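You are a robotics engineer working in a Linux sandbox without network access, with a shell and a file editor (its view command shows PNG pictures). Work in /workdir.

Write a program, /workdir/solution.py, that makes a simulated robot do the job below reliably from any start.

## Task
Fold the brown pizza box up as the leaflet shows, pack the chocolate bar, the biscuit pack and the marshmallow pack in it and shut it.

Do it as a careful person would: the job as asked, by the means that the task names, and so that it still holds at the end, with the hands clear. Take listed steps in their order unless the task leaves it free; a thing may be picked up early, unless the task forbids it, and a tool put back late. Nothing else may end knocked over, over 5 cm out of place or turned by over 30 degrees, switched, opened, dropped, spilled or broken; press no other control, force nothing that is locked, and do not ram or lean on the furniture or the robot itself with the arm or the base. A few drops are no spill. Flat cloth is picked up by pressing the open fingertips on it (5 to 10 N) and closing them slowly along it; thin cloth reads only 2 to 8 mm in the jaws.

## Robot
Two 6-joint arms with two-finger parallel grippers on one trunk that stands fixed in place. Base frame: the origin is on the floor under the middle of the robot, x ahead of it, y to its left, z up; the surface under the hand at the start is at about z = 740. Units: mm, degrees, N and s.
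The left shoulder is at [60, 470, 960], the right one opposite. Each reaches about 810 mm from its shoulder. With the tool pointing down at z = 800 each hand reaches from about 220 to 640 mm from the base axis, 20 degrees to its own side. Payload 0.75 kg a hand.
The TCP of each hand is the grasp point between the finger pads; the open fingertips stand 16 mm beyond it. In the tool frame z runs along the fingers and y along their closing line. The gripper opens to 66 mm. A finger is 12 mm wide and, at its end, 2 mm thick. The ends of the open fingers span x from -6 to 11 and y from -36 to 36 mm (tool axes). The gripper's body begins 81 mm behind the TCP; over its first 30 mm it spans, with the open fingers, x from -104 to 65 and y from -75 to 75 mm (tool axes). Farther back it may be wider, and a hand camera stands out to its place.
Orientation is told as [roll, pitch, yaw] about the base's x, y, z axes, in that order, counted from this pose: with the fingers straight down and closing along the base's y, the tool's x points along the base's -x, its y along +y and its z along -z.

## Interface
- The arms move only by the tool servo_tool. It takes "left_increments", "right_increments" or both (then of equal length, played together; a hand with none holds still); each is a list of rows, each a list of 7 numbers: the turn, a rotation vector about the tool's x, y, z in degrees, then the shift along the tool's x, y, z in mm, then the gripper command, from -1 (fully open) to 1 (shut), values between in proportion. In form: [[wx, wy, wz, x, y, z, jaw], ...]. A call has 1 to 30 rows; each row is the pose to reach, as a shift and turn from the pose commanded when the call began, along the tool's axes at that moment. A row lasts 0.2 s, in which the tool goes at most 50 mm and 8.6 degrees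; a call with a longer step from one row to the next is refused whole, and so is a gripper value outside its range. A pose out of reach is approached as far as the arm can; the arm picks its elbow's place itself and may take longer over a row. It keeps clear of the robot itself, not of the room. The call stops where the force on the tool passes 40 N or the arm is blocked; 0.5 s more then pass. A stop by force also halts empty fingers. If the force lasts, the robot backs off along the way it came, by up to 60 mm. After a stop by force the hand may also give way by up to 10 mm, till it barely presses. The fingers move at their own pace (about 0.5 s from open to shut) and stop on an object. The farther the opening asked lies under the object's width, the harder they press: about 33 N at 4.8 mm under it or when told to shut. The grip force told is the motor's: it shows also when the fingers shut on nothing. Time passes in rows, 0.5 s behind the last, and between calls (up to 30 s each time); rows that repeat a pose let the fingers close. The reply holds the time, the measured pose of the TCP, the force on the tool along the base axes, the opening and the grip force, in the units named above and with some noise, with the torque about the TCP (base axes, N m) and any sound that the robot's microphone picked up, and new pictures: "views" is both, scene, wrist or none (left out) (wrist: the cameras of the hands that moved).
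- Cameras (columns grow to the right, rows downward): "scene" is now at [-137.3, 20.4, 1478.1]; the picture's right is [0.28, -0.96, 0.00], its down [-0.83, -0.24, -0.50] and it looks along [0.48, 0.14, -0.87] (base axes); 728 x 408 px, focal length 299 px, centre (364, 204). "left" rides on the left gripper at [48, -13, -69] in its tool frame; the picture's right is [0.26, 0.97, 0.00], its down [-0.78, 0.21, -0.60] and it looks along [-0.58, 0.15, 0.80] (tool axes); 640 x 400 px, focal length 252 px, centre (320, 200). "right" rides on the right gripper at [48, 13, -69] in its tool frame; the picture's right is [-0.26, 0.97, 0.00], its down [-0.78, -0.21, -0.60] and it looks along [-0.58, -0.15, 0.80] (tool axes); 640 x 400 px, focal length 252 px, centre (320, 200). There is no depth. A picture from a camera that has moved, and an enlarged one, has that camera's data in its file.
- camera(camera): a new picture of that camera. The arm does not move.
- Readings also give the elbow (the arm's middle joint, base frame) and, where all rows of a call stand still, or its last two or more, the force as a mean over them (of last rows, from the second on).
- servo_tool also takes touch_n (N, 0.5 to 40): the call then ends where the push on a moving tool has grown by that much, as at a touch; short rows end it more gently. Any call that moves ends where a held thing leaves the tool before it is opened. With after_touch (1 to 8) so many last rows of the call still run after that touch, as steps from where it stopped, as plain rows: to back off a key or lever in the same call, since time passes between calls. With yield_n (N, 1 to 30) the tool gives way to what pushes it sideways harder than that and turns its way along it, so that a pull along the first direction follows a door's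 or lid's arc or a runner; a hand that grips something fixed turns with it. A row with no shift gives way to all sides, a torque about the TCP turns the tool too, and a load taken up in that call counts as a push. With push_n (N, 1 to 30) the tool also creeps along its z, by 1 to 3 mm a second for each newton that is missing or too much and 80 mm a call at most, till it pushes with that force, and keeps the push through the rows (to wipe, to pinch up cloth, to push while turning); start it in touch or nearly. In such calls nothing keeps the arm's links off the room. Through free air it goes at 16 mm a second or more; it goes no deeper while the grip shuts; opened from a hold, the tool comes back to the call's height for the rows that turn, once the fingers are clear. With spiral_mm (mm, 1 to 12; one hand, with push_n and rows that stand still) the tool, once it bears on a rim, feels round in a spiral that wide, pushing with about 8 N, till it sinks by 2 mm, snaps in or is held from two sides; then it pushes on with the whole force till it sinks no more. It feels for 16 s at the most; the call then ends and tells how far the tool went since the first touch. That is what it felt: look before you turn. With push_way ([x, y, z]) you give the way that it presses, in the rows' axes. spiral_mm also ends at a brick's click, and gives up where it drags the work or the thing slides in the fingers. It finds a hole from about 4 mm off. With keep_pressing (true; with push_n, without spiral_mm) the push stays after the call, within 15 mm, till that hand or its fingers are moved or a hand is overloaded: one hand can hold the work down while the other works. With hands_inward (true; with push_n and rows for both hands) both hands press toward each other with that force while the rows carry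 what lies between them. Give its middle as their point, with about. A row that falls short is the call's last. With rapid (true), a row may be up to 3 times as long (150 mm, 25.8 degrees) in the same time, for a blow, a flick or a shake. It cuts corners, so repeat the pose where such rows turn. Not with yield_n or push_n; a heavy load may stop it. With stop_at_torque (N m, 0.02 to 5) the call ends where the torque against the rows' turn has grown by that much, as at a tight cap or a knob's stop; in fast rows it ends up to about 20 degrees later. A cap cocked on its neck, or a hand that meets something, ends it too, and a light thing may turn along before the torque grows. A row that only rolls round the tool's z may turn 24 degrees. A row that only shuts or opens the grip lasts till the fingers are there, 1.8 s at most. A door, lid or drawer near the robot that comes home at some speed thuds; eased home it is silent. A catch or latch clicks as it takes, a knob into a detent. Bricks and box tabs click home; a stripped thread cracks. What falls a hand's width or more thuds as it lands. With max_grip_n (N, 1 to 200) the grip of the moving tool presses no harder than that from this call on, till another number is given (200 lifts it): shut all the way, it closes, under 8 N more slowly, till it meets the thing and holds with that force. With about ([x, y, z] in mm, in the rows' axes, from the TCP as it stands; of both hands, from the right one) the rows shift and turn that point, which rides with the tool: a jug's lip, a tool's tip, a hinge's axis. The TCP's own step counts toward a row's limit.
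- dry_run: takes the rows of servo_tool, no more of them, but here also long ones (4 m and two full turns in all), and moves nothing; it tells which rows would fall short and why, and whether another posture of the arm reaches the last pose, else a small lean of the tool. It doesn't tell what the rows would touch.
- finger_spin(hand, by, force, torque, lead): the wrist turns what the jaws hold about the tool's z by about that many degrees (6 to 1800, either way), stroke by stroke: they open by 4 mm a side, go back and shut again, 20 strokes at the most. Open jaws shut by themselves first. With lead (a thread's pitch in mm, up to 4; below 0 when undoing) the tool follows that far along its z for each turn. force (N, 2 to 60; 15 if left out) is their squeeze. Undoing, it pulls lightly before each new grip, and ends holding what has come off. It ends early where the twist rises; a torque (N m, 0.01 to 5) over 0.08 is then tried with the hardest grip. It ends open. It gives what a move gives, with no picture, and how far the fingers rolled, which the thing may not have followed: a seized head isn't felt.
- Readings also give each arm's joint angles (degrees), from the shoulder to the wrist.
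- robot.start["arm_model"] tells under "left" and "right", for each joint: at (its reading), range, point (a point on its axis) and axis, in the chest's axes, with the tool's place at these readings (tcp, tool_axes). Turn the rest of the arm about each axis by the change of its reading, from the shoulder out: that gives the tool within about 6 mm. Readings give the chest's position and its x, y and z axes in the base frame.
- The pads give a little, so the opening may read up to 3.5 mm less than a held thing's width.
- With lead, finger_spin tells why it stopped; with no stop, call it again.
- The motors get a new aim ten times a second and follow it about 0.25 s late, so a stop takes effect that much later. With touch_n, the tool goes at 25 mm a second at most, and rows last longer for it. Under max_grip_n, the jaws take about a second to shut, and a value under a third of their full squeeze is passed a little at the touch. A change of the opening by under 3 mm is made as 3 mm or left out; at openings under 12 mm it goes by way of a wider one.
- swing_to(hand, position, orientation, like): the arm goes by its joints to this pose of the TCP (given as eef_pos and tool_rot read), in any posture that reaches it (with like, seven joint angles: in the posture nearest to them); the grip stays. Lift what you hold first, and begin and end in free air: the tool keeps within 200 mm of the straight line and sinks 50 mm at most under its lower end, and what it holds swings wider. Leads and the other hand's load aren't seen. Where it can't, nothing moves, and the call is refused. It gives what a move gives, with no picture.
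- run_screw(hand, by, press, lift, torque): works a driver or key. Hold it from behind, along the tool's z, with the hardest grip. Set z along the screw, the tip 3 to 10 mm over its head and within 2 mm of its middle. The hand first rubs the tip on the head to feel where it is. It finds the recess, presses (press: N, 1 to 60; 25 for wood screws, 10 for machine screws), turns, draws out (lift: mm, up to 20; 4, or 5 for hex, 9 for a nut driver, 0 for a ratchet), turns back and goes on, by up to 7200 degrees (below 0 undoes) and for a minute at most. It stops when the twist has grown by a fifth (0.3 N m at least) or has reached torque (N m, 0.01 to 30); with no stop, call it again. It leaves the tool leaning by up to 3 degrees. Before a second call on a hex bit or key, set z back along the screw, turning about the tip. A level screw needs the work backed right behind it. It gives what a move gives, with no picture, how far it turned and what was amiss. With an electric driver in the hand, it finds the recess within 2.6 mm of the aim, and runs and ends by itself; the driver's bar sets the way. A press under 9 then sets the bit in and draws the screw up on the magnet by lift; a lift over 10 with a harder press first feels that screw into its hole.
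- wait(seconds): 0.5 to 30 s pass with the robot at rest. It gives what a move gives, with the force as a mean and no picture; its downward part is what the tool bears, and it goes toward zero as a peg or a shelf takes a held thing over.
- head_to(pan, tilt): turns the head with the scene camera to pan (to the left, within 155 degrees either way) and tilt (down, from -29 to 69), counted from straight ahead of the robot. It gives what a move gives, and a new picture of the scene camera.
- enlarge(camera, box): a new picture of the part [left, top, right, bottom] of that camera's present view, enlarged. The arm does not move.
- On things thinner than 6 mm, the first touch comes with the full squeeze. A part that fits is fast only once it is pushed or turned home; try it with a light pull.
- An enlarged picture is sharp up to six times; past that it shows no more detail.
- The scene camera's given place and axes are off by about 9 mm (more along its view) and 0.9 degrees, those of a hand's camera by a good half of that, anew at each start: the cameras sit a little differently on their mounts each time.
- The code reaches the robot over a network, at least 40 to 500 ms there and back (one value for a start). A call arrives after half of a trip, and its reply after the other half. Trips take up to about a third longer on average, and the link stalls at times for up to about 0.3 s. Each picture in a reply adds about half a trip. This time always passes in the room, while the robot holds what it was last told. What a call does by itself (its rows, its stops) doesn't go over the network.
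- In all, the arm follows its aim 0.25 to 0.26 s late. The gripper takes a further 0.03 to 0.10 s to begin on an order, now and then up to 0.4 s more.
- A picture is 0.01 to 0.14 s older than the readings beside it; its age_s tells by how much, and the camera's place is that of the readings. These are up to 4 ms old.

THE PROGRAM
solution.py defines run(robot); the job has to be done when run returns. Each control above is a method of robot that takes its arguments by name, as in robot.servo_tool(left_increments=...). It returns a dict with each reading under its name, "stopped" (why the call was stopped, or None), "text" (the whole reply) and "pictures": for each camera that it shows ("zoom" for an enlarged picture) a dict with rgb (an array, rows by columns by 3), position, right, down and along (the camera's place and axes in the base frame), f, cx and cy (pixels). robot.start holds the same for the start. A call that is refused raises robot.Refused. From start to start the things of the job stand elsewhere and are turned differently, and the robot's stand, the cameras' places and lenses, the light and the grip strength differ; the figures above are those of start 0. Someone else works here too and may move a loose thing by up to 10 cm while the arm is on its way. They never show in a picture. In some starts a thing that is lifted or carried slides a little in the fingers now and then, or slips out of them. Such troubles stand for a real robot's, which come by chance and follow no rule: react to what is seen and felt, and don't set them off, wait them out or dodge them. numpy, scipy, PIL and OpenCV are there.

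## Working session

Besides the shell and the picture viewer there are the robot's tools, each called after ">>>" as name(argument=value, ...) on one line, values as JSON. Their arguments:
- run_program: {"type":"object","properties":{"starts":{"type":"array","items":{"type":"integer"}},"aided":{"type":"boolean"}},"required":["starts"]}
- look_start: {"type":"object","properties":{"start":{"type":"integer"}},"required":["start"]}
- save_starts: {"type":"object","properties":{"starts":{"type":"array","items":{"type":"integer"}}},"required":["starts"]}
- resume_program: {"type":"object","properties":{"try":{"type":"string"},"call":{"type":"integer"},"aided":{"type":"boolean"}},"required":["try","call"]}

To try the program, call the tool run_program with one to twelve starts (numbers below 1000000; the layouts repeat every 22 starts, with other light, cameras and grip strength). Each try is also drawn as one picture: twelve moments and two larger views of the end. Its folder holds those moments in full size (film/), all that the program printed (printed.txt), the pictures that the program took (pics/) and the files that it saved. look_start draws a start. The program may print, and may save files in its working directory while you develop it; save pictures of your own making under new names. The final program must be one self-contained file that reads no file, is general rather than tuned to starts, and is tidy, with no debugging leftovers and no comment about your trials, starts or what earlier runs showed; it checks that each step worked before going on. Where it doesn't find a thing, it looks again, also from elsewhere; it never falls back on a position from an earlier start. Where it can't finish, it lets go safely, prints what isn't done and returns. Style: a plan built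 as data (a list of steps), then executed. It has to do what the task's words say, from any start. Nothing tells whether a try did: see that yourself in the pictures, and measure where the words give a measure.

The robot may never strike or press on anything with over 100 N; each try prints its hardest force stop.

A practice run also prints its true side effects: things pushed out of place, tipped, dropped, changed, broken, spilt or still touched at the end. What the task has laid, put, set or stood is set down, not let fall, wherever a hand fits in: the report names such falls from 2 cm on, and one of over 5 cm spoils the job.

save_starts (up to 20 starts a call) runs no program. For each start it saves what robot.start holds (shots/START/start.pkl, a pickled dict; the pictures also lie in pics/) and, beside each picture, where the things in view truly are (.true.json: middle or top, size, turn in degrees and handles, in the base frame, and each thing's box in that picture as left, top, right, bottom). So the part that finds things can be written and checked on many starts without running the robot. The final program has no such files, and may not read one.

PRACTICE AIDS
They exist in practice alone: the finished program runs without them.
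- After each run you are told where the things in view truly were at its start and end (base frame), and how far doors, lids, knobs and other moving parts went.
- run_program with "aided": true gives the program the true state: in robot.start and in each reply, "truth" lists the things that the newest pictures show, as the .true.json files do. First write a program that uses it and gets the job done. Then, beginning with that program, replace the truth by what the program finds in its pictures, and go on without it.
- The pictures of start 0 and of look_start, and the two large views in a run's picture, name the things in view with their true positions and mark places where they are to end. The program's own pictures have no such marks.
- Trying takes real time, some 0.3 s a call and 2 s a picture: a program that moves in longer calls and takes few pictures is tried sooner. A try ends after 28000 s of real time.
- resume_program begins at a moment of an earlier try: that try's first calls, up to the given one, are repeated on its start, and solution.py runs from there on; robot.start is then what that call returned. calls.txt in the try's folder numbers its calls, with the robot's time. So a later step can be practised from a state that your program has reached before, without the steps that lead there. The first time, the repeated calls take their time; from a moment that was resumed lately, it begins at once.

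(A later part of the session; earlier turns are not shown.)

>>> run_program(starts=[140,162,96,74,209,22,113,116,120,125,128,131], aided=true)

```text
start 140: the program ran to its end; ended at 1612 s after 639 calls; force stops 0; side effects: none; picture: runs/093_start140/film.png
truly, at the start (base frame, mm): brown pizza box middle [353.0, -161.0, 741.0], turned 155.0 degrees; chocolate bar middle [606.0, 248.0, 748.0], turned -171.0 degrees; brown pizza box inside top [352.0, -163.0, 743.0], turned 155.0 degrees; biscuit pack middle [466.0, 71.0, 751.0], turned -35.0 degrees; marshmallow pack middle [650.0, 111.0, 751.0], turned -110.0 degrees; brown pizza box right side middle [247.0, -112.0, 741.0], turned to 0.0 degrees (shut 90.0, open 0.0); brown pizza box front wall middle [404.0, -50.0, 741.0], turned to -0.0 degrees (shut 90.0, open 0.0); brown pizza box back wall middle [302.0, -272.0, 741.0], turned to -0.0 degrees (shut 90.0, open 0.0); brown pizza box right front ear middle [298.0, -1.0, 741.0], turned to -0.0 degrees (shut 90.0, open 0.0); brown pizza box wall top middle [416.0, -24.0, 741.0], turned to -0.0 degrees (shut 90.0, open 0.0); brown pizza box left side middle [460.0, -210.0, 741.0], turned to 0.0 degrees (shut 90.0, open 0.0); brown pizza box inner wall middle [428.0, 2.0, 741.0], turned to -0.0 degrees (shut 90.0, open 0.0); brown pizza box left front ear middle [511.0, -99.0, 741.0], turned to -0.0 degrees (shut 90.0, open 0.0); brown pizza box left back ear middle [408.0, -321.0, 741.0], turned to 0.0 degrees (shut 90.0, open 0.0); brown pizza box lid middle [253.0, -379.0, 741.0], turned to 0.0 degrees (shut 90.0, open 0.0); brown pizza box left lid wing middle [349.0, -427.0, 741.0], turned to 0.0 degrees (shut 90.0,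 open 0.0)
truly, at the end (base frame, mm): brown pizza box middle [428.0, -24.0, 741.0], turned 177.0 degrees; box leaflet middle [628.0, -396.0, 873.0], turned -133.0 degrees; brown pizza box wall top middle [433.0, 69.0, 793.0], turned to 88.9 degrees (shut 90.0, open 0.0); brown pizza box front wall middle [433.0, 73.0, 767.0], turned to 89.4 degrees (shut 90.0, open 0.0); brown pizza box back wall middle [423.0, -122.0, 767.0], turned to 87.6 degrees (shut 90.0, open 0.0); brown pizza box inner wall middle [433.0, 65.0, 768.0], turned to 90.3 degrees (shut 90.0, open 0.0); brown pizza box lid flap middle [433.0, 61.0, 770.0], turned to 86.9 degrees (shut 90.0, open 0.0)
truly, parts that move: brown pizza box right side turns from 90 (shut) to 0 (open) degrees: 0 at the start, 0 to 161.2 on the way, 89.3 at the end; brown pizza box front wall turns from 90 (shut) to 0 (open) degrees: -0 at the start, -0.1 to 90.6 on the way, 89.4 at the end; brown pizza box back wall turns from 90 (shut) to 0 (open) degrees: -0 at the start, -2.3 to 90.5 on the way, 87.6 at the end; brown pizza box right front ear turns from 90 (shut) to 0 (open) degrees: -0 at the start, -74.4 to 149.2 on the way, 89.6 at the end; brown pizza box wall top turns from 90 (shut) to 0 (open) degrees: -0 at the start, -0 to 90.4 on the way, 88.9 at the end; brown pizza box left side turns from 90 (shut) to 0 (open) degrees: 0 at the start, 0 to 160.2 on the way, 90.1 at the end; brown pizza box inner wall turns from 90 (shut) to 0 (open) degrees: -0 at the start, -0 to 121.6 on the way, 90.3 at the end; brown pizza box left front ear turns from 90 (shut) to 0 (open) degrees: -0 at the start, -76.1 to 153.1 on the way, 89.6 at the end

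start 162: the program ran to its end; ended at 1622 s after 657 calls; force stops 0; side effects: none; picture: runs/093_start162/film.png
truly, at the start (base frame, mm): brown pizza box middle [353.0, -161.0, 741.0], turned 155.0 degrees; chocolate bar middle [606.0, 248.0, 748.0], turned -171.0 degrees; brown pizza box inside top [352.0, -163.0, 743.0], turned 155.0 degrees; biscuit pack middle [466.0, 71.0, 751.0], turned -35.0 degrees; marshmallow pack middle [650.0, 111.0, 751.0], turned -110.0 degrees; brown pizza box inner wall middle [428.0, 2.0, 741.0], turned to -0.0 degrees (shut 90.0, open 0.0); brown pizza box right front ear middle [298.0, -1.0, 741.0], turned to -0.0 degrees (shut 90.0, open 0.0); brown pizza box wall top middle [416.0, -24.0, 741.0], turned to -0.0 degrees (shut 90.0, open 0.0); brown pizza box right side middle [247.0, -112.0, 741.0], turned to 0.0 degrees (shut 90.0, open 0.0); brown pizza box front wall middle [404.0, -50.0, 741.0], turned to -0.0 degrees (shut 90.0, open 0.0); brown pizza box back wall middle [302.0, -272.0, 741.0], turned to -0.0 degrees (shut 90.0, open 0.0); brown pizza box left side middle [460.0, -210.0, 741.0], turned to 0.0 degrees (shut 90.0, open 0.0); brown pizza box left front ear middle [511.0, -99.0, 741.0], turned to -0.0 degrees (shut 90.0, open 0.0); brown pizza box left back ear middle [409.0, -321.0, 741.0], turned to 0.0 degrees (shut 90.0, open 0.0); brown pizza box lid middle [253.0, -379.0, 741.0], turned to 0.0 degrees (shut 90.0, open 0.0); brown pizza box left lid wing middle [349.0, -427.0, 741.0], turned to 0.0 degrees (shut 90.0, open 0.0)
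truly, at the end (base frame, mm): brown pizza box middle [435.0, -22.0, 741.0], turned 176.0 degrees; box leaflet middle [628.0, -396.0, 873.0], turned -133.0 degrees; brown pizza box wall top middle [441.0, 72.0, 793.0], turned to 88.4 degrees (shut 90.0, open 0.0); brown pizza box front wall middle [441.0, 75.0, 767.0], turned to 89.4 degrees (shut 90.0, open 0.0); brown pizza box back wall middle [429.0, -119.0, 767.0], turned to 87.6 degrees (shut 90.0, open 0.0); brown pizza box inner wall middle [441.0, 68.0, 768.0], turned to 90.8 degrees (shut 90.0, open 0.0); brown pizza box lid flap middle [440.0, 63.0, 767.0], turned to 86.1 degrees (shut 90.0, open 0.0)
truly, parts that move: brown pizza box inner wall turns from 90 (shut) to 0 (open) degrees: -0 at the start, -0 to 122 on the way, 90.8 at the end; brown pizza box right front ear turns from 90 (shut) to 0 (open) degrees: -0 at the start, -76.2 to 152.3 on the way, 89.6 at the end; brown pizza box wall top turns from 90 (shut) to 0 (open) degrees: -0 at the start, -2.6 to 90 on the way, 88.4 at the end; brown pizza box right side turns from 90 (shut) to 0 (open) degrees: 0 at the start, 0 to 161.7 on the way, 90.2 at the end; brown pizza box front wall turns from 90 (shut) to 0 (open) degrees: -0 at the start, -0.1 to 90.6 on the way, 89.4 at the end; brown pizza box back wall turns from 90 (shut) to 0 (open) degrees: -0 at the start, -2.2 to 90.5 on the way, 87.6 at the end; brown pizza box left side turns from 90 (shut) to 0 (open) degrees: 0 at the start, 0 to 161.5 on the way, 90.3 at the end; brown pizza box left front ear turns from 90 (shut) to 0 (open) degrees: -0 at the start, -78.9 to 154.3 on the way, 89.6 at the end

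start 96: the program ran to its end; ended at 1461 s after 643 calls; force stops 0; side effects: none; picture: runs/093_start96/film.png
truly, at the start (base frame, mm): brown pizza box middle [353.0, -161.0, 741.0], turned 155.0 degrees; chocolate bar middle [606.0, 248.0, 748.0], turned -171.0 degrees; brown pizza box inside top [352.0, -163.0, 743.0], turned 155.0 degrees; biscuit pack middle [466.0, 71.0, 751.0], turned -35.0 degrees; marshmallow pack middle [650.0, 111.0, 751.0], turned -110.0 degrees; brown pizza box right side middle [247.0, -112.0, 741.0], turned to 0.0 degrees (shut 90.0, open 0.0); brown pizza box front wall middle [404.0, -50.0, 741.0], turned to -0.0 degrees (shut 90.0, open 0.0); brown pizza box back wall middle [302.0, -272.0, 741.0], turned to -0.0 degrees (shut 90.0, open 0.0); brown pizza box left side middle [460.0, -210.0, 741.0], turned to 0.0 degrees (shut 90.0, open 0.0); brown pizza box right front ear middle [298.0, -1.0, 741.0], turned to -0.0 degrees (shut 90.0, open 0.0); brown pizza box wall top middle [416.0, -24.0, 741.0], turned to -0.0 degrees (shut 90.0, open 0.0); brown pizza box inner wall middle [428.0, 2.0, 741.0], turned to -0.0 degrees (shut 90.0, open 0.0); brown pizza box left back ear middle [408.0, -321.0, 741.0], turned to 0.0 degrees (shut 90.0, open 0.0); brown pizza box left front ear middle [511.0, -99.0, 741.0], turned to -0.0 degrees (shut 90.0, open 0.0); brown pizza box lid middle [253.0, -379.0, 741.0], turned to 0.0 degrees (shut 90.0, open 0.0); brown pizza box left lid wing middle [349.0, -427.0, 741.0], turned to 0.0 degrees (shut 90.0, open 0.0)
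truly, at the end (base frame, mm): brown pizza box middle [438.0, -34.0, 741.0], turned -179.0 degrees; box leaflet middle [628.0, -396.0, 873.0], turned -133.0 degrees; brown pizza box right back ear middle [376.0, -129.0, 767.0], turned to 89.4 degrees (shut 90.0, open 0.0); brown pizza box wall top middle [435.0, 60.0, 792.0], turned to 91.6 degrees (shut 90.0, open 0.0); brown pizza box back wall middle [440.0, -131.0, 767.0], turned to 87.6 degrees (shut 90.0, open 0.0); brown pizza box front wall middle [435.0, 63.0, 767.0], turned to 89.4 degrees (shut 90.0, open 0.0); brown pizza box inner wall middle [436.0, 56.0, 767.0], turned to 87.6 degrees (shut 90.0, open 0.0); brown pizza box lid flap middle [436.0, 51.0, 770.0], turned to 86.7 degrees (shut 90.0, open 0.0)
truly, parts that move: brown pizza box right side turns from 90 (shut) to 0 (open) degrees: 0 at the start, 0 to 161.2 on the way, 89.3 at the end; brown pizza box front wall turns from 90 (shut) to 0 (open) degrees: -0 at the start, -0.1 to 90.7 on the way, 89.4 at the end; brown pizza box back wall turns from 90 (shut) to 0 (open) degrees: -0 at the start, -2.4 to 90.5 on the way, 87.6 at the end; brown pizza box left side turns from 90 (shut) to 0 (open) degrees: 0 at the start, 0 to 162.3 on the way, 89.8 at the end; brown pizza box right front ear turns from 90 (shut) to 0 (open) degrees: -0 at the start, -74.3 to 150.7 on the way, 89.6 at the end; brown pizza box wall top turns from 90 (shut) to 0 (open) degrees: -0 at the start, -0 to 93.1 on the way, 91.6 at the end; brown pizza box inner wall turns from 90 (shut) to 0 (open) degrees: -0 at the start, -0 to 125.2 on the way, 87.6 at the end; brown pizza box left back ear turns from 90 (shut) to 0 (open) degrees: 0 at the start, -78.5 to 153.1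 on the way, 89.5 at the end
raise the back wall: a move ended early: right hand out of reach, approached as far as the arm can: row 24 (row 24: the arm would meet the other arm; short by 3.0 mm and 0.0 degrees)
raise the back wall: a move ended early: right hand out of reach, approached as far as the arm can: row 13 (row 13: the arm would meet the other arm; short by 3.0 mm and 1.0 degrees)

start 74: the program ran to its end; ended at 1277 s after 590 calls; force stops 0; side effects: none; picture: runs/093_start74/film.png
truly, at the start (base frame, mm): brown pizza box middle [353.0, -161.0, 741.0], turned 155.0 degrees; chocolate bar middle [606.0, 248.0, 748.0], turned -171.0 degrees; brown pizza box inside top [352.0, -163.0, 743.0], turned 155.0 degrees; biscuit pack middle [466.0, 71.0, 751.0], turned -35.0 degrees; marshmallow pack middle [650.0, 111.0, 751.0], turned -110.0 degrees; brown pizza box right front ear middle [298.0, -1.0, 741.0], turned to -0.0 degrees (shut 90.0, open 0.0); brown pizza box inner wall middle [428.0, 2.0, 741.0], turned to -0.0 degrees (shut 90.0, open 0.0); brown pizza box wall top middle [416.0, -24.0, 741.0], turned to -0.0 degrees (shut 90.0, open 0.0); brown pizza box front wall middle [404.0, -50.0, 741.0], turned to -0.0 degrees (shut 90.0, open 0.0); brown pizza box right side middle [247.0, -112.0, 741.0], turned to 0.0 degrees (shut 90.0, open 0.0); brown pizza box back wall middle [302.0, -272.0, 741.0], turned to -0.0 degrees (shut 90.0, open 0.0); brown pizza box left side middle [460.0, -210.0, 741.0], turned to 0.0 degrees (shut 90.0, open 0.0); brown pizza box left back ear middle [408.0, -321.0, 741.0], turned to 0.0 degrees (shut 90.0, open 0.0); brown pizza box left front ear middle [511.0, -99.0, 741.0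], turned to -0.0 degrees (shut 90.0, open 0.0); brown pizza box lid middle [253.0, -379.0, 741.0], turned to 0.0 degrees (shut 90.0, open 0.0); brown pizza box left lid wing middle [349.0, -427.0, 741.0], turned to 0.0 degrees (shut 90.0, open 0.0)
truly, at the end (base frame, mm): brown pizza box middle [431.0, -25.0, 741.0], turned 177.0 degrees; chocolate bar middle [476.0, -34.0, 751.0], turned 86.0 degrees; brown pizza box inside top [431.0, -26.0, 743.0], turned 177.0 degrees; biscuit pack middle [429.0, -26.0, 754.0], turned -94.0 degrees; marshmallow pack middle [673.0, 44.0, 751.0], turned -109.0 degrees; brown pizza box lid flap middle [414.0, -344.0, 850.0], turned to 51.0 degrees (shut 90.0, open 0.0); brown pizza box right lid wing middle [335.0, -244.0, 815.0], turned to 99.9 degrees (shut 90.0, open 0.0); brown pizza box lid middle [419.0, -253.0, 796.0], turned to -1.4 degrees (shut 90.0, open 0.0); brown pizza box left lid wing middle [502.0, -253.0, 815.0], turned to 100.4 degrees (shut 90.0, open 0.0); box leaflet middle [628.0, -396.0, 873.0], turned -133.0 degrees; brown pizza box wall top middle [436.0, 69.0, 793.0], turned to 88.6 degrees (shut 90.0, open 0.0); brown pizza box right back ear middle [362.0, -118.0, 767.0], turned to 82.2 degrees (shut 90.0, open 0.0); brown pizza box back wall middle [424.0, -145.0, 752.0], turned to 23.2 degrees (shut 90.0, open 0.0); brown pizza box front wall middle [436.0, 72.0, 767.0], turned to 89.4 degrees (shut 90.0, open 0.0); brown pizza box inner wall middle [436.0, 65.0, 768.0], turned to 90.6 degrees (shut 90.0, open 0.0); brown pizza box left back ear middle [489.0, -124.0, 767.0], turned to 85.1 degrees (shut 90.0, open 0.0)
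truly, parts that move: brown pizza box right front ear turns from 90 (shut) to 0 (open) degrees: -0 at the start, -73.5 to 151.8 on the way, 89.6 at the end; brown pizza box inner wall turns from 90 (shut) to 0 (open) degrees: -0 at the start, -0 to 121.6 on the way, 90.6 at the end; brown pizza box wall top turns from 90 (shut) to 0 (open) degrees: -0 at the start, -0 to 90.1 on the way, 88.6 at the end; brown pizza box front wall turns from 90 (shut) to 0 (open) degrees: -0 at the start, -0.1 to 90.6 on the way, 89.4 at the end; brown pizza box right side turns from 90 (shut) to 0 (open) degrees: 0 at the start, 0 to 161 on the way, 89.1 at the end; brown pizza box back wall turns from 90 (shut) to 0 (open) degrees: -0 at the start, -2.3 to 90 on the way, 23.2 at the end; brown pizza box left side turns from 90 (shut) to 0 (open) degrees: 0 at the start, 0 to 162.5 on the way, 89.9 at the end; brown pizza box left back ear turns from 90 (shut) to 0 (open) degrees: 0 at the start, -78.8 to 154.7 on the way, 85.1 at the end
stand the left side up: the left side does not stay upright
pack the marshmallow pack: a move ended early: left hand out of reach, approached as far as the arm can: row 28 (row 28: joint 2 at its end (1 is at the shoulder); short by 14.0 mm and 1.0 degrees)
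pack the marshmallow pack: a move ended early: left hand out of reach, approached as far as the arm can: row 1 (row 1: joint 2 at its end (1 is at the shoulder); short by 7.0 mm and 1.0 degrees)
pack the marshmallow pack: a move ended early: left hand out of reach, approached as far as the arm can: row 28 (row 28: joint 2 at its end (1 is at the shoulder); short by 12.0 mm and 1.0 degrees)

start 209: the program ran to its end; ended at 1478 s after 713 calls; force stops 0; side effects: none; picture: runs/093_start209/film.png
truly, at the start (base frame, mm): brown pizza box middle [438.0, -28.0, 741.0], turned 166.0 degrees; chocolate bar middle [262.0, 233.0, 748.0], turned -74.0 degrees; brown pizza box inside top [438.0, -30.0, 743.0], turned 166.0 degrees; biscuit pack middle [394.0, 261.0, 751.0], turned -110.0 degrees; marshmallow pack middle [570.0, 266.0, 751.0], turned 161.0 degrees; brown pizza box right side middle [325.0, 1.0, 741.0], turned to 0.0 degrees (shut 90.0, open 0.0); brown pizza box right back ear middle [295.0, -117.0, 741.0], turned to 0.0 degrees (shut 90.0, open 0.0); brown pizza box back wall middle [408.0, -147.0, 741.0], turned to -0.0 degrees (shut 90.0, open 0.0); brown pizza box inner wall middle [483.0, 146.0, 741.0], turned to 0.0 degrees (shut 90.0, open 0.0); brown pizza box wall top middle [476.0, 118.0, 741.0], turned to 0.0 degrees (shut 90.0, open 0.0); brown pizza box right front ear middle [356.0, 120.0, 741.0], turned to -0.0 degrees (shut 90.0, open 0.0); brown pizza box front wall middle [469.0, 90.0, 741.0], turned to -0.0 degrees (shut 90.0, open 0.0); brown pizza box left side middle [552.0, -58.0, 741.0], turned to 0.0 degrees (shut 90.0, open 0.0); brown pizza box right lid wing middle [274.0, -237.0, 741.0],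 turned to 0.0 degrees (shut 90.0, open 0.0); brown pizza box left back ear middle [521.0, -175.0, 741.0], turned to 0.0 degrees (shut 90.0, open 0.0); brown pizza box lid middle [379.0, -260.0, 741.0], turned to -0.0 degrees (shut 90.0, open 0.0)
truly, at the end (base frame, mm): brown pizza box middle [429.0, -39.0, 741.0], turned 179.0 degrees; brown pizza box back wall middle [426.0, -137.0, 767.0], turned to 87.6 degrees (shut 90.0, open 0.0); brown pizza box wall top middle [431.0, 55.0, 792.0], turned to 92.1 degrees (shut 90.0, open 0.0); brown pizza box front wall middle [431.0, 58.0, 767.0], turned to 89.4 degrees (shut 90.0, open 0.0); brown pizza box inner wall middle [431.0, 51.0, 767.0], turned to 87.1 degrees (shut 90.0, open 0.0); brown pizza box lid flap middle [431.0, 46.0, 770.0], turned to 87.0 degrees (shut 90.0, open 0.0)
truly, parts that move: brown pizza box right side turns from 90 (shut) to 0 (open) degrees: 0 at the start, 0 to 162.1 on the way, 89.4 at the end; brown pizza box right back ear turns from 90 (shut) to 0 (open) degrees: 0 at the start, -77.7 to 151.7 on the way, 89.4 at the end; brown pizza box back wall turns from 90 (shut) to 0 (open) degrees: -0 at the start, -2.2 to 90.5 on the way, 87.6 at the end; brown pizza box inner wall turns from 90 (shut) to 0 (open) degrees: 0 at the start, 0 to 128.3 on the way, 87.1 at the end; brown pizza box wall top turns from 90 (shut) to 0 (open) degrees: 0 at the start, 0 to 93.8 on the way, 92.1 at the end; brown pizza box right front ear turns from 90 (shut) to 0 (open) degrees: -0 at the start, -77.3 to 149.8 on the way, 89.6 at the end; brown pizza box front wall turns from 90 (shut) to 0 (open) degrees: -0 at the start, -0.1 to 90.7 on the way, 89.4 at the end; brown pizza box left side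 turns from 90 (shut) to 0 (open) degrees: 0 at the start, 0 to 147.3 on the way, 89.8 at the end
fold the right wing: the right wing has slipped from the fingers

start 22: the program ran to its end; ended at 1533 s after 602 calls; force stops 0; side effects: none; picture: runs/093_start22/film.png
truly, at the start (base frame, mm): brown pizza box middle [374.0, -32.0, 741.0], turned 157.0 degrees; chocolate bar middle [315.0, 269.0, 748.0], turned -56.0 degrees; brown pizza box inside top [373.0, -34.0, 743.0], turned 157.0 degrees; biscuit pack middle [423.0, 298.0, 751.0], turned -69.0 degrees; marshmallow pack middle [528.0, 349.0, 751.0], turned 77.0 degrees; brown pizza box right side middle [266.0, 13.0, 741.0], turned to -0.0 degrees (shut 90.0, open 0.0); brown pizza box back wall middle [326.0, -145.0, 741.0], turned to -0.0 degrees (shut 90.0, open 0.0); brown pizza box front wall middle [422.0, 80.0, 741.0], turned to -0.0 degrees (shut 90.0, open 0.0); brown pizza box left side middle [482.0, -78.0, 741.0], turned to 0.0 degrees (shut 90.0, open 0.0); brown pizza box right back ear middle [219.0, -99.0, 741.0], turned to 0.0 degrees (shut 90.0, open 0.0); brown pizza box wall top middle [433.0, 107.0, 741.0], turned to 0.0 degrees (shut 90.0, open 0.0); brown pizza box right front ear middle [314.0, 126.0, 741.0], turned to -0.0 degrees (shut 90.0, open 0.0); brown pizza box left back ear middle [434.0, -190.0, 741.0], turned to 0.0 degrees (shut 90.0, open 0.0); brown pizza box inner wall middle [444.0, 133.0, 741.0], turned to 0.0 degrees (shut 90.0, open 0.0); brown pizza box left front ear middle [529.0, 35.0, 741.0], turned to -0.0 degrees (shut 90.0, open 0.0); brown pizza box lid middle [281.0, -253.0, 741.0], turned to -0.0 degrees (shut 90.0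, open 0.0)
truly, at the end (base frame, mm): brown pizza box middle [430.0, -40.0, 741.0], turned 179.0 degrees; brown pizza box right back ear middle [365.0, -132.0, 767.0], turned to 89.5 degrees (shut 90.0, open 0.0); brown pizza box back wall middle [428.0, -138.0, 767.0], turned to 87.6 degrees (shut 90.0, open 0.0); brown pizza box wall top middle [432.0, 53.0, 792.0], turned to 91.8 degrees (shut 90.0, open 0.0); brown pizza box front wall middle [432.0, 57.0, 767.0], turned to 89.4 degrees (shut 90.0, open 0.0); brown pizza box inner wall middle [432.0, 49.0, 767.0], turned to 87.4 degrees (shut 90.0, open 0.0); brown pizza box lid flap middle [432.0, 45.0, 768.0], turned to 86.4 degrees (shut 90.0, open 0.0)
truly, parts that move: brown pizza box right side turns from 90 (shut) to 0 (open) degrees: -0 at the start, -0 to 160.8 on the way, 89.4 at the end; brown pizza box back wall turns from 90 (shut) to 0 (open) degrees: -0 at the start, -2.3 to 90.5 on the way, 87.6 at the end; brown pizza box front wall turns from 90 (shut) to 0 (open) degrees: -0 at the start, -0.1 to 90.6 on the way, 89.4 at the end; brown pizza box left side turns from 90 (shut) to 0 (open) degrees: 0 at the start, 0 to 160.2 on the way, 90.6 at the end; brown pizza box right back ear turns from 90 (shut) to 0 (open) degrees: 0 at the start, -73.5 to 150.9 on the way, 89.5 at the end; brown pizza box wall top turns from 90 (shut) to 0 (open) degrees: 0 at the start, 0 to 93.3 on the way, 91.8 at the end; brown pizza box right front ear turns from 90 (shut) to 0 (open) degrees: -0 at the start, -73.1 to 147.7 on the way, 89.6 at the end; brown pizza box left back ear turns from 90 (shut) to 0 (open) degrees: 0 at the start, -70.5 to 155 on the way, 89.5 at the end
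crease the back wall and fold the flap: the flap has slipped from the fingers

start 113: the program ran to its end; ended at 1479 s after 570 calls; force stops 0; side effects: none; picture: runs/093_start113/film.png
truly, at the start (base frame, mm): brown pizza box middle [472.0, -42.0, 741.0], turned -180.0 degrees; chocolate bar middle [362.0, 315.0, 748.0], turned -61.0 degrees; brown pizza box inside top [472.0, -44.0, 743.0], turned -180.0 degrees; biscuit pack middle [511.0, 312.0, 751.0], turned -92.0 degrees; marshmallow pack middle [621.0, 256.0, 751.0], turned 51.0 degrees; brown pizza box right side middle [355.0, -43.0, 741.0], turned to 0.0 degrees (shut 90.0, open 0.0); brown pizza box right back ear middle [356.0, -165.0, 741.0], turned to 0.0 degrees (shut 90.0, open 0.0); brown pizza box right front ear middle [354.0, 79.0, 741.0], turned to -0.0 degrees (shut 90.0, open 0.0); brown pizza box back wall middle [473.0, -165.0, 741.0], turned to -0.0 degrees (shut 90.0, open 0.0); brown pizza box front wall middle [471.0, 80.0, 741.0], turned to -0.0 degrees (shut 90.0, open 0.0); brown pizza box wall top middle [471.0, 109.0, 741.0], turned to -0.0 degrees (shut 90.0, open 0.0); brown pizza box inner wall middle [471.0, 137.0, 741.0], turned to 0.0 degrees (shut 90.0, open 0.0); brown pizza box right lid wing middle [367.0, -286.0, 741.0], turned to 0.0 degrees (shut 90.0, open 0.0); brown pizza box left side middle [589.0, -41.0, 741.0], turned to 0.0 degrees (shut 90.0, open 0.0); brown pizza box lid middle [474.0, -282.0, 741.0], turned to -0.0 degrees (shut 90.0, open 0.0); brown pizza box left back ear middle [590.0, -163.0, 741.0], turned to 0.0 degrees (shut 90.0, open 0.0)
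truly, at the end (base frame, mm): brown pizza box middle [424.0, -33.0, 741.0], turned -180.0 degrees; brown pizza box wall top middle [424.0, 60.0, 793.0], turned to 88.8 degrees (shut 90.0, open 0.0); brown pizza box back wall middle [425.0, -131.0, 767.0], turned to 87.5 degrees (shut 90.0, open 0.0); brown pizza box front wall middle [424.0, 63.0, 767.0], turned to 89.4 degrees (shut 90.0, open 0.0); brown pizza box inner wall middle [424.0, 56.0, 768.0], turned to 90.4 degrees (shut 90.0, open 0.0); brown pizza box lid flap middle [424.0, 52.0, 772.0], turned to 87.3 degrees (shut 90.0, open 0.0)
truly, parts that move: brown pizza box right side turns from 90 (shut) to 0 (open) degrees: 0 at the start, 0 to 159.3 on the way, 90.2 at the end; brown pizza box right back ear turns from 90 (shut) to 0 (open) degrees: 0 at the start, -68.4 to 151.6 on the way, 89.5 at the end; brown pizza box right front ear turns from 90 (shut) to 0 (open) degrees: -0 at the start, -68 to 148.4 on the way, 89.6 at the end; brown pizza box back wall turns from 90 (shut) to 0 (open) degrees: -0 at the start, -2.4 to 90.5 on the way, 87.5 at the end; brown pizza box front wall turns from 90 (shut) to 0 (open) degrees: -0 at the start, -0.1 to 90.6 on the way, 89.4 at the end; brown pizza box wall top turns from 90 (shut) to 0 (open) degrees: -0 at the start, -0.8 to 90.4 on the way, 88.8 at the end; brown pizza box inner wall turns from 90 (shut) to 0 (open) degrees: 0 at the start, 0 to 121.6 on the way, 90.4 at the end; brown pizza box right lid wing turns from 90 (shut) to 0 (open) degrees: 0 at the start, 0 to 164.9 on the way, 97.9 at the end

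start 116: the program ran to its end; ended at 1558 s after 681 calls; force stops 0; side effects: none; picture: runs/093_start116/film.png
truly, at the start (base frame, mm): brown pizza box middle [389.0, -4.0, 741.0], turned 165.0 degrees; chocolate bar middle [344.0, 293.0, 748.0], turned 112.0 degrees; brown pizza box inside top [388.0, -6.0, 743.0], turned 165.0 degrees; biscuit pack middle [452.0, 337.0, 751.0], turned -85.0 degrees; marshmallow pack middle [551.0, 293.0, 751.0], turned 95.0 degrees; brown pizza box right back ear middle [244.0, -91.0, 741.0], turned to 0.0 degrees (shut 90.0, open 0.0); brown pizza box right side middle [276.0, 27.0, 741.0], turned to -0.0 degrees (shut 90.0, open 0.0); brown pizza box back wall middle [357.0, -122.0, 741.0], turned to -0.0 degrees (shut 90.0, open 0.0); brown pizza box right lid wing middle [222.0, -210.0, 741.0], turned to 0.0 degrees (shut 90.0, open 0.0); brown pizza box inner wall middle [436.0, 169.0, 741.0], turned to 0.0 degrees (shut 90.0, open 0.0); brown pizza box right front ear middle [308.0, 145.0, 741.0], turned to -0.0 degrees (shut 90.0, open 0.0); brown pizza box lid middle [326.0, -235.0, 741.0], turned to -0.0 degrees (shut 90.0, open 0.0); brown pizza box front wall middle [421.0, 114.0, 741.0], turned to -0.0 degrees (shut 90.0, open 0.0); brown pizza box wall top middle [428.0, 142.0, 741.0], turned to -0.0 degrees (shut 90.0, open 0.0); brown pizza box left back ear middle [470.0, -152.0, 741.0], turned to 0.0 degrees (shut 90.0, open 0.0); brown pizza box left side middle [502.0, -35.0, 741.0], turned to 0.0 degrees (shut 90.0, open 0.0)
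truly, at the end (base frame, mm): brown pizza box middle [424.0, -41.0, 741.0], turned -177.0 degrees; brown pizza box right back ear middle [365.0, -137.0, 767.0], turned to 89.5 degrees (shut 90.0, open 0.0); brown pizza box wall top middle [419.0, 53.0, 793.0], turned to 88.8 degrees (shut 90.0, open 0.0); brown pizza box back wall middle [429.0, -138.0, 767.0], turned to 87.6 degrees (shut 90.0, open 0.0); brown pizza box front wall middle [419.0, 56.0, 767.0], turned to 89.4 degrees (shut 90.0, open 0.0); brown pizza box inner wall middle [419.0, 49.0, 768.0], turned to 90.4 degrees (shut 90.0, open 0.0); brown pizza box lid flap middle [420.0, 44.0, 769.0], turned to 86.6 degrees (shut 90.0, open 0.0)
truly, parts that move: brown pizza box right back ear turns from 90 (shut) to 0 (open) degrees: 0 at the start, -74.6 to 150.9 on the way, 89.5 at the end; brown pizza box right side turns from 90 (shut) to 0 (open) degrees: -0 at the start, -0 to 161.2 on the way, 89.1 at the end; brown pizza box back wall turns from 90 (shut) to 0 (open) degrees: -0 at the start, -2.4 to 90.5 on the way, 87.6 at the end; brown pizza box right lid wing turns from 90 (shut) to 0 (open) degrees: 0 at the start, 0 to 164.1 on the way, 97.7 at the end; brown pizza box inner wall turns from 90 (shut) to 0 (open) degrees: 0 at the start, 0 to 124.8 on the way, 90.4 at the end; brown pizza box right front ear turns from 90 (shut) to 0 (open) degrees: -0 at the start, -74.2 to 151.5 on the way, 89.6 at the end; brown pizza box lid turns from 90 (shut) to 0 (open) degrees: -0 at the start, -5.9 to 93.2 on the way, 93.2 at the end; brown pizza box front wall turns from 90 (shut) to 0 (open) degrees: -0 at the start, -0.1 to 90.6 on the way, 89.4 at the end
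fold the right wing: the right wing has slipped from the fingers
pack the biscuit pack: the biscuit pack is no longer where it was

start 120: the program ran to its end; ended at 1246 s after 550 calls; force stops 0; side effects: none; picture: runs/093_start120/film.png
truly, at the start (base frame, mm): brown pizza box middle [385.0, -90.0, 741.0], turned -157.0 degrees; chocolate bar middle [309.0, 230.0, 748.0], turned -4.0 degrees; brown pizza box inside top [386.0, -92.0, 743.0], turned -157.0 degrees; biscuit pack middle [371.0, 362.0, 751.0], turned -153.0 degrees; marshmallow pack middle [451.0, 258.0, 751.0], turned -4.0 degrees; brown pizza box right front ear middle [229.0, -24.0, 741.0], turned to -0.0 degrees (shut 90.0, open 0.0); brown pizza box front wall middle [337.0, 22.0, 741.0], turned to -0.0 degrees (shut 90.0, open 0.0); brown pizza box wall top middle [326.0, 49.0, 741.0], turned to -0.0 degrees (shut 90.0, open 0.0); brown pizza box inner wall middle [314.0, 75.0, 741.0], turned to 0.0 degrees (shut 90.0, open 0.0); brown pizza box right side middle [277.0, -136.0, 741.0], turned to 0.0 degrees (shut 90.0, open 0.0); brown pizza box left front ear middle [445.0, 68.0, 741.0], turned to -0.0 degrees (shut 90.0, open 0.0); brown pizza box left side middle [493.0, -44.0, 741.0], turned to 0.0 degrees (shut 90.0, open 0.0); brown pizza box right back ear middle [325.0, -248.0, 741.0], turned to 0.0 degrees (shut 90.0, open 0.0); brown pizza box back wall middle [433.0, -203.0, 741.0], turned to -0.0 degrees (shut 90.0, open 0.0); brown pizza box left back ear middle [540.0, -156.0, 741.0], turned to 0.0 degrees (shut 90.0, open 0.0)
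truly, at the end (base frame, mm): brown pizza box middle [423.0, -49.0, 741.0], turned 178.0 degrees; brown pizza box right back ear middle [357.0, -141.0, 767.0], turned to 89.4 degrees (shut 90.0, open 0.0); brown pizza box wall top middle [426.0, 44.0, 793.0], turned to 88.1 degrees (shut 90.0, open 0.0); brown pizza box back wall middle [420.0, -147.0, 767.0], turned to 87.5 degrees (shut 90.0, open 0.0); brown pizza box front wall middle [426.0, 48.0, 767.0], turned to 89.4 degrees (shut 90.0, open 0.0); brown pizza box inner wall middle [426.0, 40.0, 768.0], turned to 91.1 degrees (shut 90.0, open 0.0); brown pizza box lid flap middle [425.0, 36.0, 773.0], turned to 87.6 degrees (shut 90.0, open 0.0)
truly, parts that move: brown pizza box right front ear turns from 90 (shut) to 0 (open) degrees: -0 at the start, -76.6 to 149.6 on the way, 89.6 at the end; brown pizza box front wall turns from 90 (shut) to 0 (open) degrees: -0 at the start, -0.1 to 90.6 on the way, 89.4 at the end; brown pizza box wall top turns from 90 (shut) to 0 (open) degrees: -0 at the start, -0.1 to 89.6 on the way, 88.1 at the end; brown pizza box inner wall turns from 90 (shut) to 0 (open) degrees: 0 at the start, 0 to 122.3 on the way, 91.1 at the end; brown pizza box right side turns from 90 (shut) to 0 (open) degrees: 0 at the start, 0 to 161.9 on the way, 89.1 at the end; brown pizza box left front ear turns from 90 (shut) to 0 (open) degrees: -0 at the start, -77.7 to 153.3 on the way, 89.6 at the end; brown pizza box left side turns from 90 (shut) to 0 (open) degrees: 0 at the start, 0 to 160.7 on the way, 89.9 at the end; brown pizza box right back ear turns from 90 (shut) to 0 (open) degrees: 0 at the start, -77 to 150.4 on the way, 89.4 at the end
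pack the chocolate bar: the chocolate bar is no longer where it was

start 125: the program ran to its end; ended at 1487 s after 609 calls; force stops 0; side effects: none; picture: runs/093_start125/film.png
truly, at the start (base frame, mm): brown pizza box middle [450.0, -85.0, 741.0], turned -165.0 degrees; chocolate bar middle [369.0, 263.0, 748.0], turned 92.0 degrees; brown pizza box inside top [451.0, -86.0, 743.0], turned -165.0 degrees; biscuit pack middle [543.0, 278.0, 751.0], turned -107.0 degrees; marshmallow pack middle [685.0, 266.0, 751.0], turned 78.0 degrees; brown pizza box right front ear middle [306.0, 4.0, 741.0], turned to -0.0 degrees (shut 90.0, open 0.0); brown pizza box right side middle [337.0, -114.0, 741.0], turned to -0.0 degrees (shut 90.0, open 0.0); brown pizza box front wall middle [419.0, 34.0, 741.0], turned to -0.0 degrees (shut 90.0, open 0.0); brown pizza box wall top middle [412.0, 61.0, 741.0], turned to -0.0 degrees (shut 90.0, open 0.0); brown pizza box inner wall middle [405.0, 89.0, 741.0], turned to 0.0 degrees (shut 90.0, open 0.0); brown pizza box right back ear middle [368.0, -232.0, 741.0], turned to 0.0 degrees (shut 90.0, open 0.0); brown pizza box left front ear middle [532.0, 63.0, 741.0], turned to -0.0 degrees (shut 90.0, open 0.0); brown pizza box back wall middle [481.0, -203.0, 741.0], turned to -0.0 degrees (shut 90.0, open 0.0); brown pizza box left side middle [564.0, -55.0, 741.0], turned to 0.0 degrees (shut 90.0, open 0.0); brown pizza box left back ear middle [594.0, -173.0, 741.0], turned to 0.0 degrees (shut 90.0, open 0.0); brown pizza box right lid wing middle [408.0, -347.0, 741.0], turned to 0.0 degrees (shut 90.0, open 0.0)
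truly, at the end (base frame, mm): brown pizza box middle [425.0, -42.0, 741.0], turned 178.0 degrees; brown pizza box wall top middle [429.0, 51.0, 793.0], turned to 88.2 degrees (shut 90.0, open 0.0); brown pizza box back wall middle [420.0, -140.0, 767.0], turned to 87.6 degrees (shut 90.0, open 0.0); brown pizza box front wall middle [429.0, 54.0, 767.0], turned to 89.4 degrees (shut 90.0, open 0.0); brown pizza box inner wall middle [428.0, 47.0, 768.0], turned to 91.0 degrees (shut 90.0, open 0.0); brown pizza box lid flap middle [428.0, 43.0, 772.0], turned to 87.3 degrees (shut 90.0, open 0.0)
truly, parts that move: brown pizza box right front ear turns from 90 (shut) to 0 (open) degrees: -0 at the start, -74.1 to 149.1 on the way, 89.6 at the end; brown pizza box right side turns from 90 (shut) to 0 (open) degrees: -0 at the start, -0 to 161.1 on the way, 90.3 at the end; brown pizza box front wall turns from 90 (shut) to 0 (open) degrees: -0 at the start, -0.1 to 90.7 on the way, 89.4 at the end; brown pizza box wall top turns from 90 (shut) to 0 (open) degrees: -0 at the start, -1 to 89.7 on the way, 88.2 at the end; brown pizza box inner wall turns from 90 (shut) to 0 (open) degrees: 0 at the start, 0 to 130.7 on the way, 91 at the end; brown pizza box right back ear turns from 90 (shut) to 0 (open) degrees: 0 at the start, -74.5 to 152.8 on the way, 89.4 at the end; brown pizza box left front ear turns from 90 (shut) to 0 (open) degrees: -0 at the start, -74.9 to 154.1 on the way, 89.6 at the end; brown pizza box back wall turns from 90 (shut) to 0 (open) degrees: -0 at the start, -2.2 to 90.5 on the way, 87.6 at the end

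start 128: the program ran to its end; ended at 1254 s after 592 calls; force stops 0; side effects: none; picture: runs/093_start128/film.png
truly, at the start (base frame, mm): brown pizza box middle [403.0, -93.0, 741.0], turned 165.0 degrees; chocolate bar middle [339.0, 286.0, 748.0], turned -125.0 degrees; brown pizza box inside top [403.0, -95.0, 743.0], turned 165.0 degrees; biscuit pack middle [578.0, 252.0, 751.0], turned 89.0 degrees; marshmallow pack middle [480.0, 368.0, 751.0], turned 14.0 degrees; brown pizza box right side middle [290.0, -62.0, 741.0], turned to 0.0 degrees (shut 90.0, open 0.0); brown pizza box right front ear middle [323.0, 56.0, 741.0], turned to -0.0 degrees (shut 90.0, open 0.0); brown pizza box front wall middle [436.0, 25.0, 741.0], turned to -0.0 degrees (shut 90.0, open 0.0); brown pizza box right back ear middle [258.0, -180.0, 741.0], turned to 0.0 degrees (shut 90.0, open 0.0); brown pizza box back wall middle [371.0, -211.0, 741.0], turned to -0.0 degrees (shut 90.0, open 0.0); brown pizza box wall top middle [443.0, 52.0, 741.0], turned to -0.0 degrees (shut 90.0, open 0.0); brown pizza box left side middle [516.0, -124.0, 741.0], turned to 0.0 degrees (shut 90.0, open 0.0); brown pizza box inner wall middle [451.0, 80.0, 741.0], turned to 0.0 degrees (shut 90.0, open 0.0); brown pizza box left front ear middle [549.0, -6.0, 741.0], turned to -0.0 degrees (shut 90.0, open 0.0); brown pizza box left back ear middle [484.0, -242.0, 741.0], turned to 0.0 degrees (shut 90.0, open 0.0); brown pizza box right lid wing middle [236.0, -299.0, 741.0], turned to 0.0 degrees (shut 90.0, open 0.0)
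truly, at the end (base frame, mm): brown pizza box middle [428.0, -36.0, 741.0], turned 178.0 degrees; brown pizza box wall top middle [431.0, 57.0, 793.0], turned to 88.6 degrees (shut 90.0, open 0.0); brown pizza box front wall middle [431.0, 60.0, 767.0], turned to 89.4 degrees (shut 90.0, open 0.0); brown pizza box back wall middle [424.0, -134.0, 767.0], turned to 87.5 degrees (shut 90.0, open 0.0); brown pizza box inner wall middle [431.0, 53.0, 768.0], turned to 90.6 degrees (shut 90.0, open 0.0); brown pizza box lid flap middle [431.0, 49.0, 774.0], turned to 87.8 degrees (shut 90.0, open 0.0)
truly, parts that move: brown pizza box right side turns from 90 (shut) to 0 (open) degrees: 0 at the start, 0 to 161.1 on the way, 89.1 at the end; brown pizza box right front ear turns from 90 (shut) to 0 (open) degrees: -0 at the start, -74.1 to 148.4 on the way, 89.6 at the end; brown pizza box front wall turns from 90 (shut) to 0 (open) degrees: -0 at the start, -0.1 to 90.6 on the way, 89.4 at the end; brown pizza box right back ear turns from 90 (shut) to 0 (open) degrees: 0 at the start, -74.5 to 150.7 on the way, 89.4 at the end; brown pizza box back wall turns from 90 (shut) to 0 (open) degrees: -0 at the start, -2.3 to 90.5 on the way, 87.5 at the end; brown pizza box wall top turns from 90 (shut) to 0 (open) degrees: -0 at the start, -0 to 90.2 on the way, 88.6 at the end; brown pizza box left side turns from 90 (shut) to 0 (open) degrees: 0 at the start, 0 to 162.7 on the way, 89.2 at the end; brown pizza box inner wall turns from 90 (shut) to 0 (open) degrees: 0 at the start, 0 to 122.1 on the way, 90.6 at the end
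pack the biscuit pack: a move ended early: stopped in row 8 (left hand): the held thing left the tool; the commanded pose is now the measured one

start 131: the program ran to its end; ended at 1357 s after 634 calls; force stops 0; side effects: none; picture: runs/093_start131/film.png
truly, at the start (base frame, mm): brown pizza box middle [443.0, -88.0, 741.0], turned -159.0 degrees; chocolate bar middle [395.0, 243.0, 748.0], turned 85.0 degrees; brown pizza box inside top [443.0, -89.0, 743.0], turned -159.0 degrees; biscuit pack middle [465.0, 300.0, 751.0], turned -87.0 degrees; marshmallow pack middle [670.0, 276.0, 751.0], turned 84.0 degrees; brown pizza box right front ear middle [289.0, -15.0, 741.0], turned to -0.0 degrees (shut 90.0, open 0.0); brown pizza box right side middle [333.0, -130.0, 741.0], turned to 0.0 degrees (shut 90.0, open 0.0); brown pizza box front wall middle [399.0, 26.0, 741.0], turned to -0.0 degrees (shut 90.0, open 0.0); brown pizza box wall top middle [388.0, 53.0, 741.0], turned to -0.0 degrees (shut 90.0, open 0.0); brown pizza box inner wall middle [378.0, 80.0, 741.0], turned to 0.0 degrees (shut 90.0, open 0.0); brown pizza box right back ear middle [377.0, -243.0, 741.0], turned to 0.0 degrees (shut 90.0, open 0.0); brown pizza box back wall middle [486.0, -202.0, 741.0], turned to -0.0 degrees (shut 90.0, open 0.0); brown pizza box left front ear middle [508.0, 68.0, 741.0], turned to -0.0 degrees (shut 90.0, open 0.0); brown pizza box left side middle [552.0, -46.0, 741.0], turned to 0.0 degrees (shut 90.0, open 0.0); brown pizza box left back ear middle [595.0, -160.0, 741.0], turned to 0.0 degrees (shut 90.0, open 0.0); brown pizza box right lid wing middle [430.0, -353.0, 741.0], turned to 0.0 degrees (shut 90.0,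 open 0.0)
truly, at the end (base frame, mm): brown pizza box middle [431.0, -37.0, 741.0], turned -179.0 degrees; brown pizza box right back ear middle [369.0, -131.0, 767.0], turned to 89.5 degrees (shut 90.0, open 0.0); brown pizza box wall top middle [430.0, 57.0, 793.0], turned to 87.8 degrees (shut 90.0, open 0.0); brown pizza box back wall middle [432.0, -134.0, 767.0], turned to 87.6 degrees (shut 90.0, open 0.0); brown pizza box front wall middle [430.0, 60.0, 767.0], turned to 89.4 degrees (shut 90.0, open 0.0); brown pizza box inner wall middle [430.0, 53.0, 768.0], turned to 91.4 degrees (shut 90.0, open 0.0); brown pizza box lid flap middle [430.0, 49.0, 769.0], turned to 86.7 degrees (shut 90.0, open 0.0)
truly, parts that move: brown pizza box right front ear turns from 90 (shut) to 0 (open) degrees: -0 at the start, -54 to 148.8 on the way, 89.6 at the end; brown pizza box right side turns from 90 (shut) to 0 (open) degrees: 0 at the start, 0 to 155 on the way, 89.1 at the end; brown pizza box front wall turns from 90 (shut) to 0 (open) degrees: -0 at the start, -0.6 to 90.6 on the way, 89.4 at the end; brown pizza box wall top turns from 90 (shut) to 0 (open) degrees: -0 at the start, -0 to 89.4 on the way, 87.8 at the end; brown pizza box inner wall turns from 90 (shut) to 0 (open) degrees: 0 at the start, -0.1 to 122.6 on the way, 91.4 at the end; brown pizza box right back ear turns from 90 (shut) to 0 (open) degrees: 0 at the start, -54.4 to 151.1 on the way, 89.5 at the end; brown pizza box back wall turns from 90 (shut) to 0 (open) degrees: -0 at the start, -2.4 to 90.5 on the way, 87.6 at the end; brown pizza box left front ear turns from 90 (shut) to 0 (open) degrees: -0 at the start, -71.5 to 152.5 on the way, 89.6 at the end
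```

```bash
cd /workdir && cp -r src tmp/src_v9 && ./S 093 "TROUBLE|GAVE" 150 | grep -v "^#.*xx"; for s in 140 162 96 74 209 22 113 116 120 125 128 131; do echo -n "# $s "; grep -E "(pinched|held|rolled) .* (lw|rw) |gauge .* wing" runs/093_start$s/log.txt | sed 's/  */ /g; s/\[ /[/g' | awk '/rolled/{printf "%s ",$NF; next} /pinched/{printf "| P %s %s %s ",$4,$6,$NF; next} /held/{printf "H %s %s w%s %s ",$4,$6,$15,$NF; next} {printf "G%s %s ; ",$3,$NF}'; echo; done
```

```text
# 093_start113
# 093_start116
486 TROUBLE perform stand_wing stand bend <run_path>.Failed: the right wing has slipped from the fingers
612 TROUBLE perform pack transfer pick_up close_look <run_path>.Failed: the biscuit pack is no longer where it was
# 093_start120
469 TROUBLE perform pack transfer pick_up close_look <run_path>.Failed: the chocolate bar is no longer where it was
# 093_start125
# 093_start128
523 TROUBLE perform pack transfer move <run_path>.Stopped: a move ended early: stopped in row 8 (left hand): the held thing left the tool; the command
# 093_start131
# 093_start140
# 093_start162
# 093_start209
527 TROUBLE perform stand_wing stand bend <run_path>.Failed: the right wing has slipped from the fingers
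# 093_start22
319 TROUBLE perform raise_back crease_flap bend <run_path>.Failed: the flap has slipped from the fingers
# 093_start74
226 TROUBLE perform stand_side stand <run_path>.Failed: the left side does not stay upright
577 TROUBLE perform pack transfer pick_up draw_near go_over move <run_path>.Stopped: a move ended early: left hand out of reach, approached as far as 
583 TROUBLE perform pack transfer pick_up draw_near move <run_path>.Stopped: a move ended early: left hand out of reach, approached as far as the arm 
588 TROUBLE perform pack transfer pick_up draw_near go_over move <run_path>.Stopped: a move ended early: left hand out of reach, approached as far as 
590 GAVE UP
# 093_start96
508 TROUBLE perform lift_lid move <run_path>.Stopped: a move ended early: right hand out of reach, approached as far as the arm can: row 24 (row 24: t
529 TROUBLE perform lift_lid move <run_path>.Stopped: a move ended early: right hand out of reach, approached as far as the arm can: row 13 (row 13: t
# 140 16.6 29.0 | P [-91 34] 88.0 H [-53 7] w8.2 169.0 Gleft 101.1 ; 13.7 27.4 31.9 | P [91 32] 89.4 H [61 9] w10.3 164.3 Gright 98.2 ; Gleft 100.9 ; 100.7 
# 162 11.9 24.6 35.6 | P [-91 33] 89.8 H [-56 8] w10.6 163.6 Gleft 97.6 ; 3.0 19.0 30.3 | P [90 32] 89.4 H [58 8] w10.1 165.0 Gright 98.6 ; Gleft 97.4 ; 97.4 
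# 96 13.4 26.8 37.6 | P [-91 35] 89.0 H [-56 8] w11.1 162.4 Gleft 96.4 ; 19.3 30.9 | P [88 32] 87.6 H [52 2] w9.6 166.4 Gright 99.0 ; Gleft 96.2 ; Gleft 96.2 ; 95.9 
# 74 16.2 27.0 | P [-91 34] 86.9 H [-53 7] w8.2 169.3 Gleft 100.6 ; 17.1 28.5 | P [88 33] 88.6 H [49 2] w8.5 168.5 Gright 100.1 ; Gleft 100.4 ; 
# 209 4.2 18.8 28.7 | P [-90 33] 87.5 H [-53 6] w7.8 169.6 Gleft 100.9 ; 17.0 28.5 | P [98 31] 59.8 31.2 31.3 31.4 31.3 | P [90 33] 88.6 H [61 12] w10.6 163.6 Gright 98.0 ; Gleft 100.6 ; 100.6 
# 22 11.2 24.9 35.4 | P [-91 32] 89.0 H [-57 9] w10.8 160.0 Gleft 95.4 ; 18.0 28.7 | P [88 33] 88.4 H [53 2] w10.3 164.1 Gright 98.0 ; Gleft 95.2 ; 95.0 
# 113 11.8 24.8 35.8 | P [-89 32] 88.7 H [-56 9] w11.2 162.0 Gleft 96.7 ; 18.2 29.4 | P [89 33] 87.9 H [60 10] w10.5 164.8 Gright 98.6 ; Gleft 96.5 ; 96.3 
# 116 10.5 24.2 34.7 | P [-91 35] 90.7 H [-54 8] w10.2 164.7 Gleft 98.0 ; 18.0 29.2 | P [96 31] 50.9 39.3 39.3 39.3 39.3 | P [91 32] 89.0 H [60 12] w10.5 164.1 Gright 98.4 ; Gleft 97.7 ; 97.5 
# 120 9.9 23.6 35.2 | P [-90 33] 90.4 H [-55 9] w10.0 166.3 Gleft 99.0 ; 18.1 28.7 | P [89 34] 88.8 H [59 9] w8.9 168.4 Gright 100.4 ; Gleft 98.8 ; 98.5 
# 125 5.6 20.8 31.0 | P [-88 32] 85.7 H [-53 7] w8.6 168.6 Gleft 100.7 ; 11.4 24.6 37.2 | P [90 32] 87.9 H [60 9] w10.6 164.5 Gright 98.3 ; Gleft 100.5 ; 100.4 
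# 128 3.3 18.2 29.1 | P [-89 34] 87.0 H [-51 6] w7.3 170.3 Gleft 101.1 ; 17.0 29.0 | P [87 34] 86.0 H [56 8] w8.9 168.4 Gright 100.0 ; Gleft 101.0 ; 100.8 
# 131 9.5 22.6 32.4 | P [-90 33] 90.0 H [-53 6] w9.0 167.7 Gleft 99.7 ; 7.1 21.6 32.7 | P [91 32] 88.8 H [59 8] w10.3 164.0 Gright 97.4 ; Gleft 99.5 ; 99.4 
```

```bash
cd /workdir && ./L 093_start74 560 600 170 | grep -v "^[0-9]* exc" | sed 's/rbe [^ ]* //; s/lbe [^ ]* //' | cut -c1-150
```

```text
562 packed [-41.4 5.8 10. ] -90.0 0
562 inside chocolate bar 0.86
562 ck15 box [418.1 -25.7 176.5] 0.8 [422.0, -21.0, 741.0] 177.0 0 back 22~1/24 lid -0~1/-1 flap 53~0/51 rw 99~3/100 lw 101~0/100
562 == 16 pack the biscuit pack t 1189.3
563 pack biscuit pack [660.2 329. 169.4] 0.97 [657. 335. -12.]
563 grasp (20, 1) 0.76
564 near [654.9 330.3 347.3] 1.0 [657. 335. -12.]
565 near [654.3 329.9 347.6] 0.99 [657. 335. -12.]
567 gripped l [-210 -348 6] [-217 -388 6] F [0 0 3] w 40.8 g 7.0
569 above l [43 1 102] [2 2 102] F [6 -7 0] w 40.8 g 6.7
570 poor hand fit 0.59
572 down l [13 4 15] [-28 4 16] F [8 -8 5] w 40.5 g 6.1
575 packed [1.9 1.1 13. ] 89.0 0
575 inside biscuit pack 0.88
575 ck16 box [426.4 -29.9 176.6] 0.79 [431.0, -25.0, 741.0] 177.0 0 back 21~1/23 lid 0~1/-1 flap 53~0/51 rw 99~3/100 lw 101~0/100
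575 == 17 pack the marshmallow pack t 1223.5
576 pack marshmallow pack [672.6 38.2 67.7] 0.94 [673. 44. -109.]
576 grasp (30, -1) 3.54
577 TEXT ['left hand out of reach, approached as far as the arm can: row 28 (row 28: joint 2 at its end (1 is at the shoulder); short by 14.0 mm and 1
577 TROUBLE perform pack transfer pick_up draw_near go_over move Stopped: a move ended early: left hand out of reach, approached as far as the arm can
577 box [426.4 -29.9 176.6] 0.79 [431.0, -25.0, 741.0] 177.0 0 back 21~1/23 lid 0~1/-1 flap 53~0/51 rw 99~3/100 lw 101~0/100
580 inside marshmallow pack 0.03
581 pack marshmallow pack [672.6 38.2 67.7] 0.94 [673. 44. -109.]
581 grasp (30, -1) 3.54
582 near [665.8 38.2 250.1] 0.89 [673. 44. -109.]
583 TEXT ['left hand out of reach, approached as far as the arm can: row 1 (row 1: joint 2 at its end (1 is at the shoulder); short by 7.0 mm and 1.0 
583 TROUBLE perform pack transfer pick_up draw_near move Stopped: a move ended early: left hand out of reach, approached as far as the arm can: row 1 
583 box [426.5 -29.9 176.6] 0.78 [431.0, -25.0, 741.0] 177.0 0 back 21~1/23 lid 0~1/-1 flap 53~0/51 rw 99~3/100 lw 101~0/100
586 inside marshmallow pack 0.03
587 pack marshmallow pack [672.6 38.2 67.7] 0.94 [673. 44. -109.]
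587 grasp (30, -1) 3.54
588 TEXT ['left hand out of reach, approached as far as the arm can: row 28 (row 28: joint 2 at its end (1 is at the shoulder); short by 12.0 mm and 1
588 TROUBLE perform pack transfer pick_up draw_near go_over move Stopped: a move ended early: left hand out of reach, approached as far as the arm can
588 box [426.5 -29.9 176.6] 0.79 [431.0, -25.0, 741.0] 177.0 0 back 21~1/23 lid 0~1/-1 flap 53~0/51 rw 100~3/100 lw 100~0/100
590 GAVE UP
590 END t 1277.0
```

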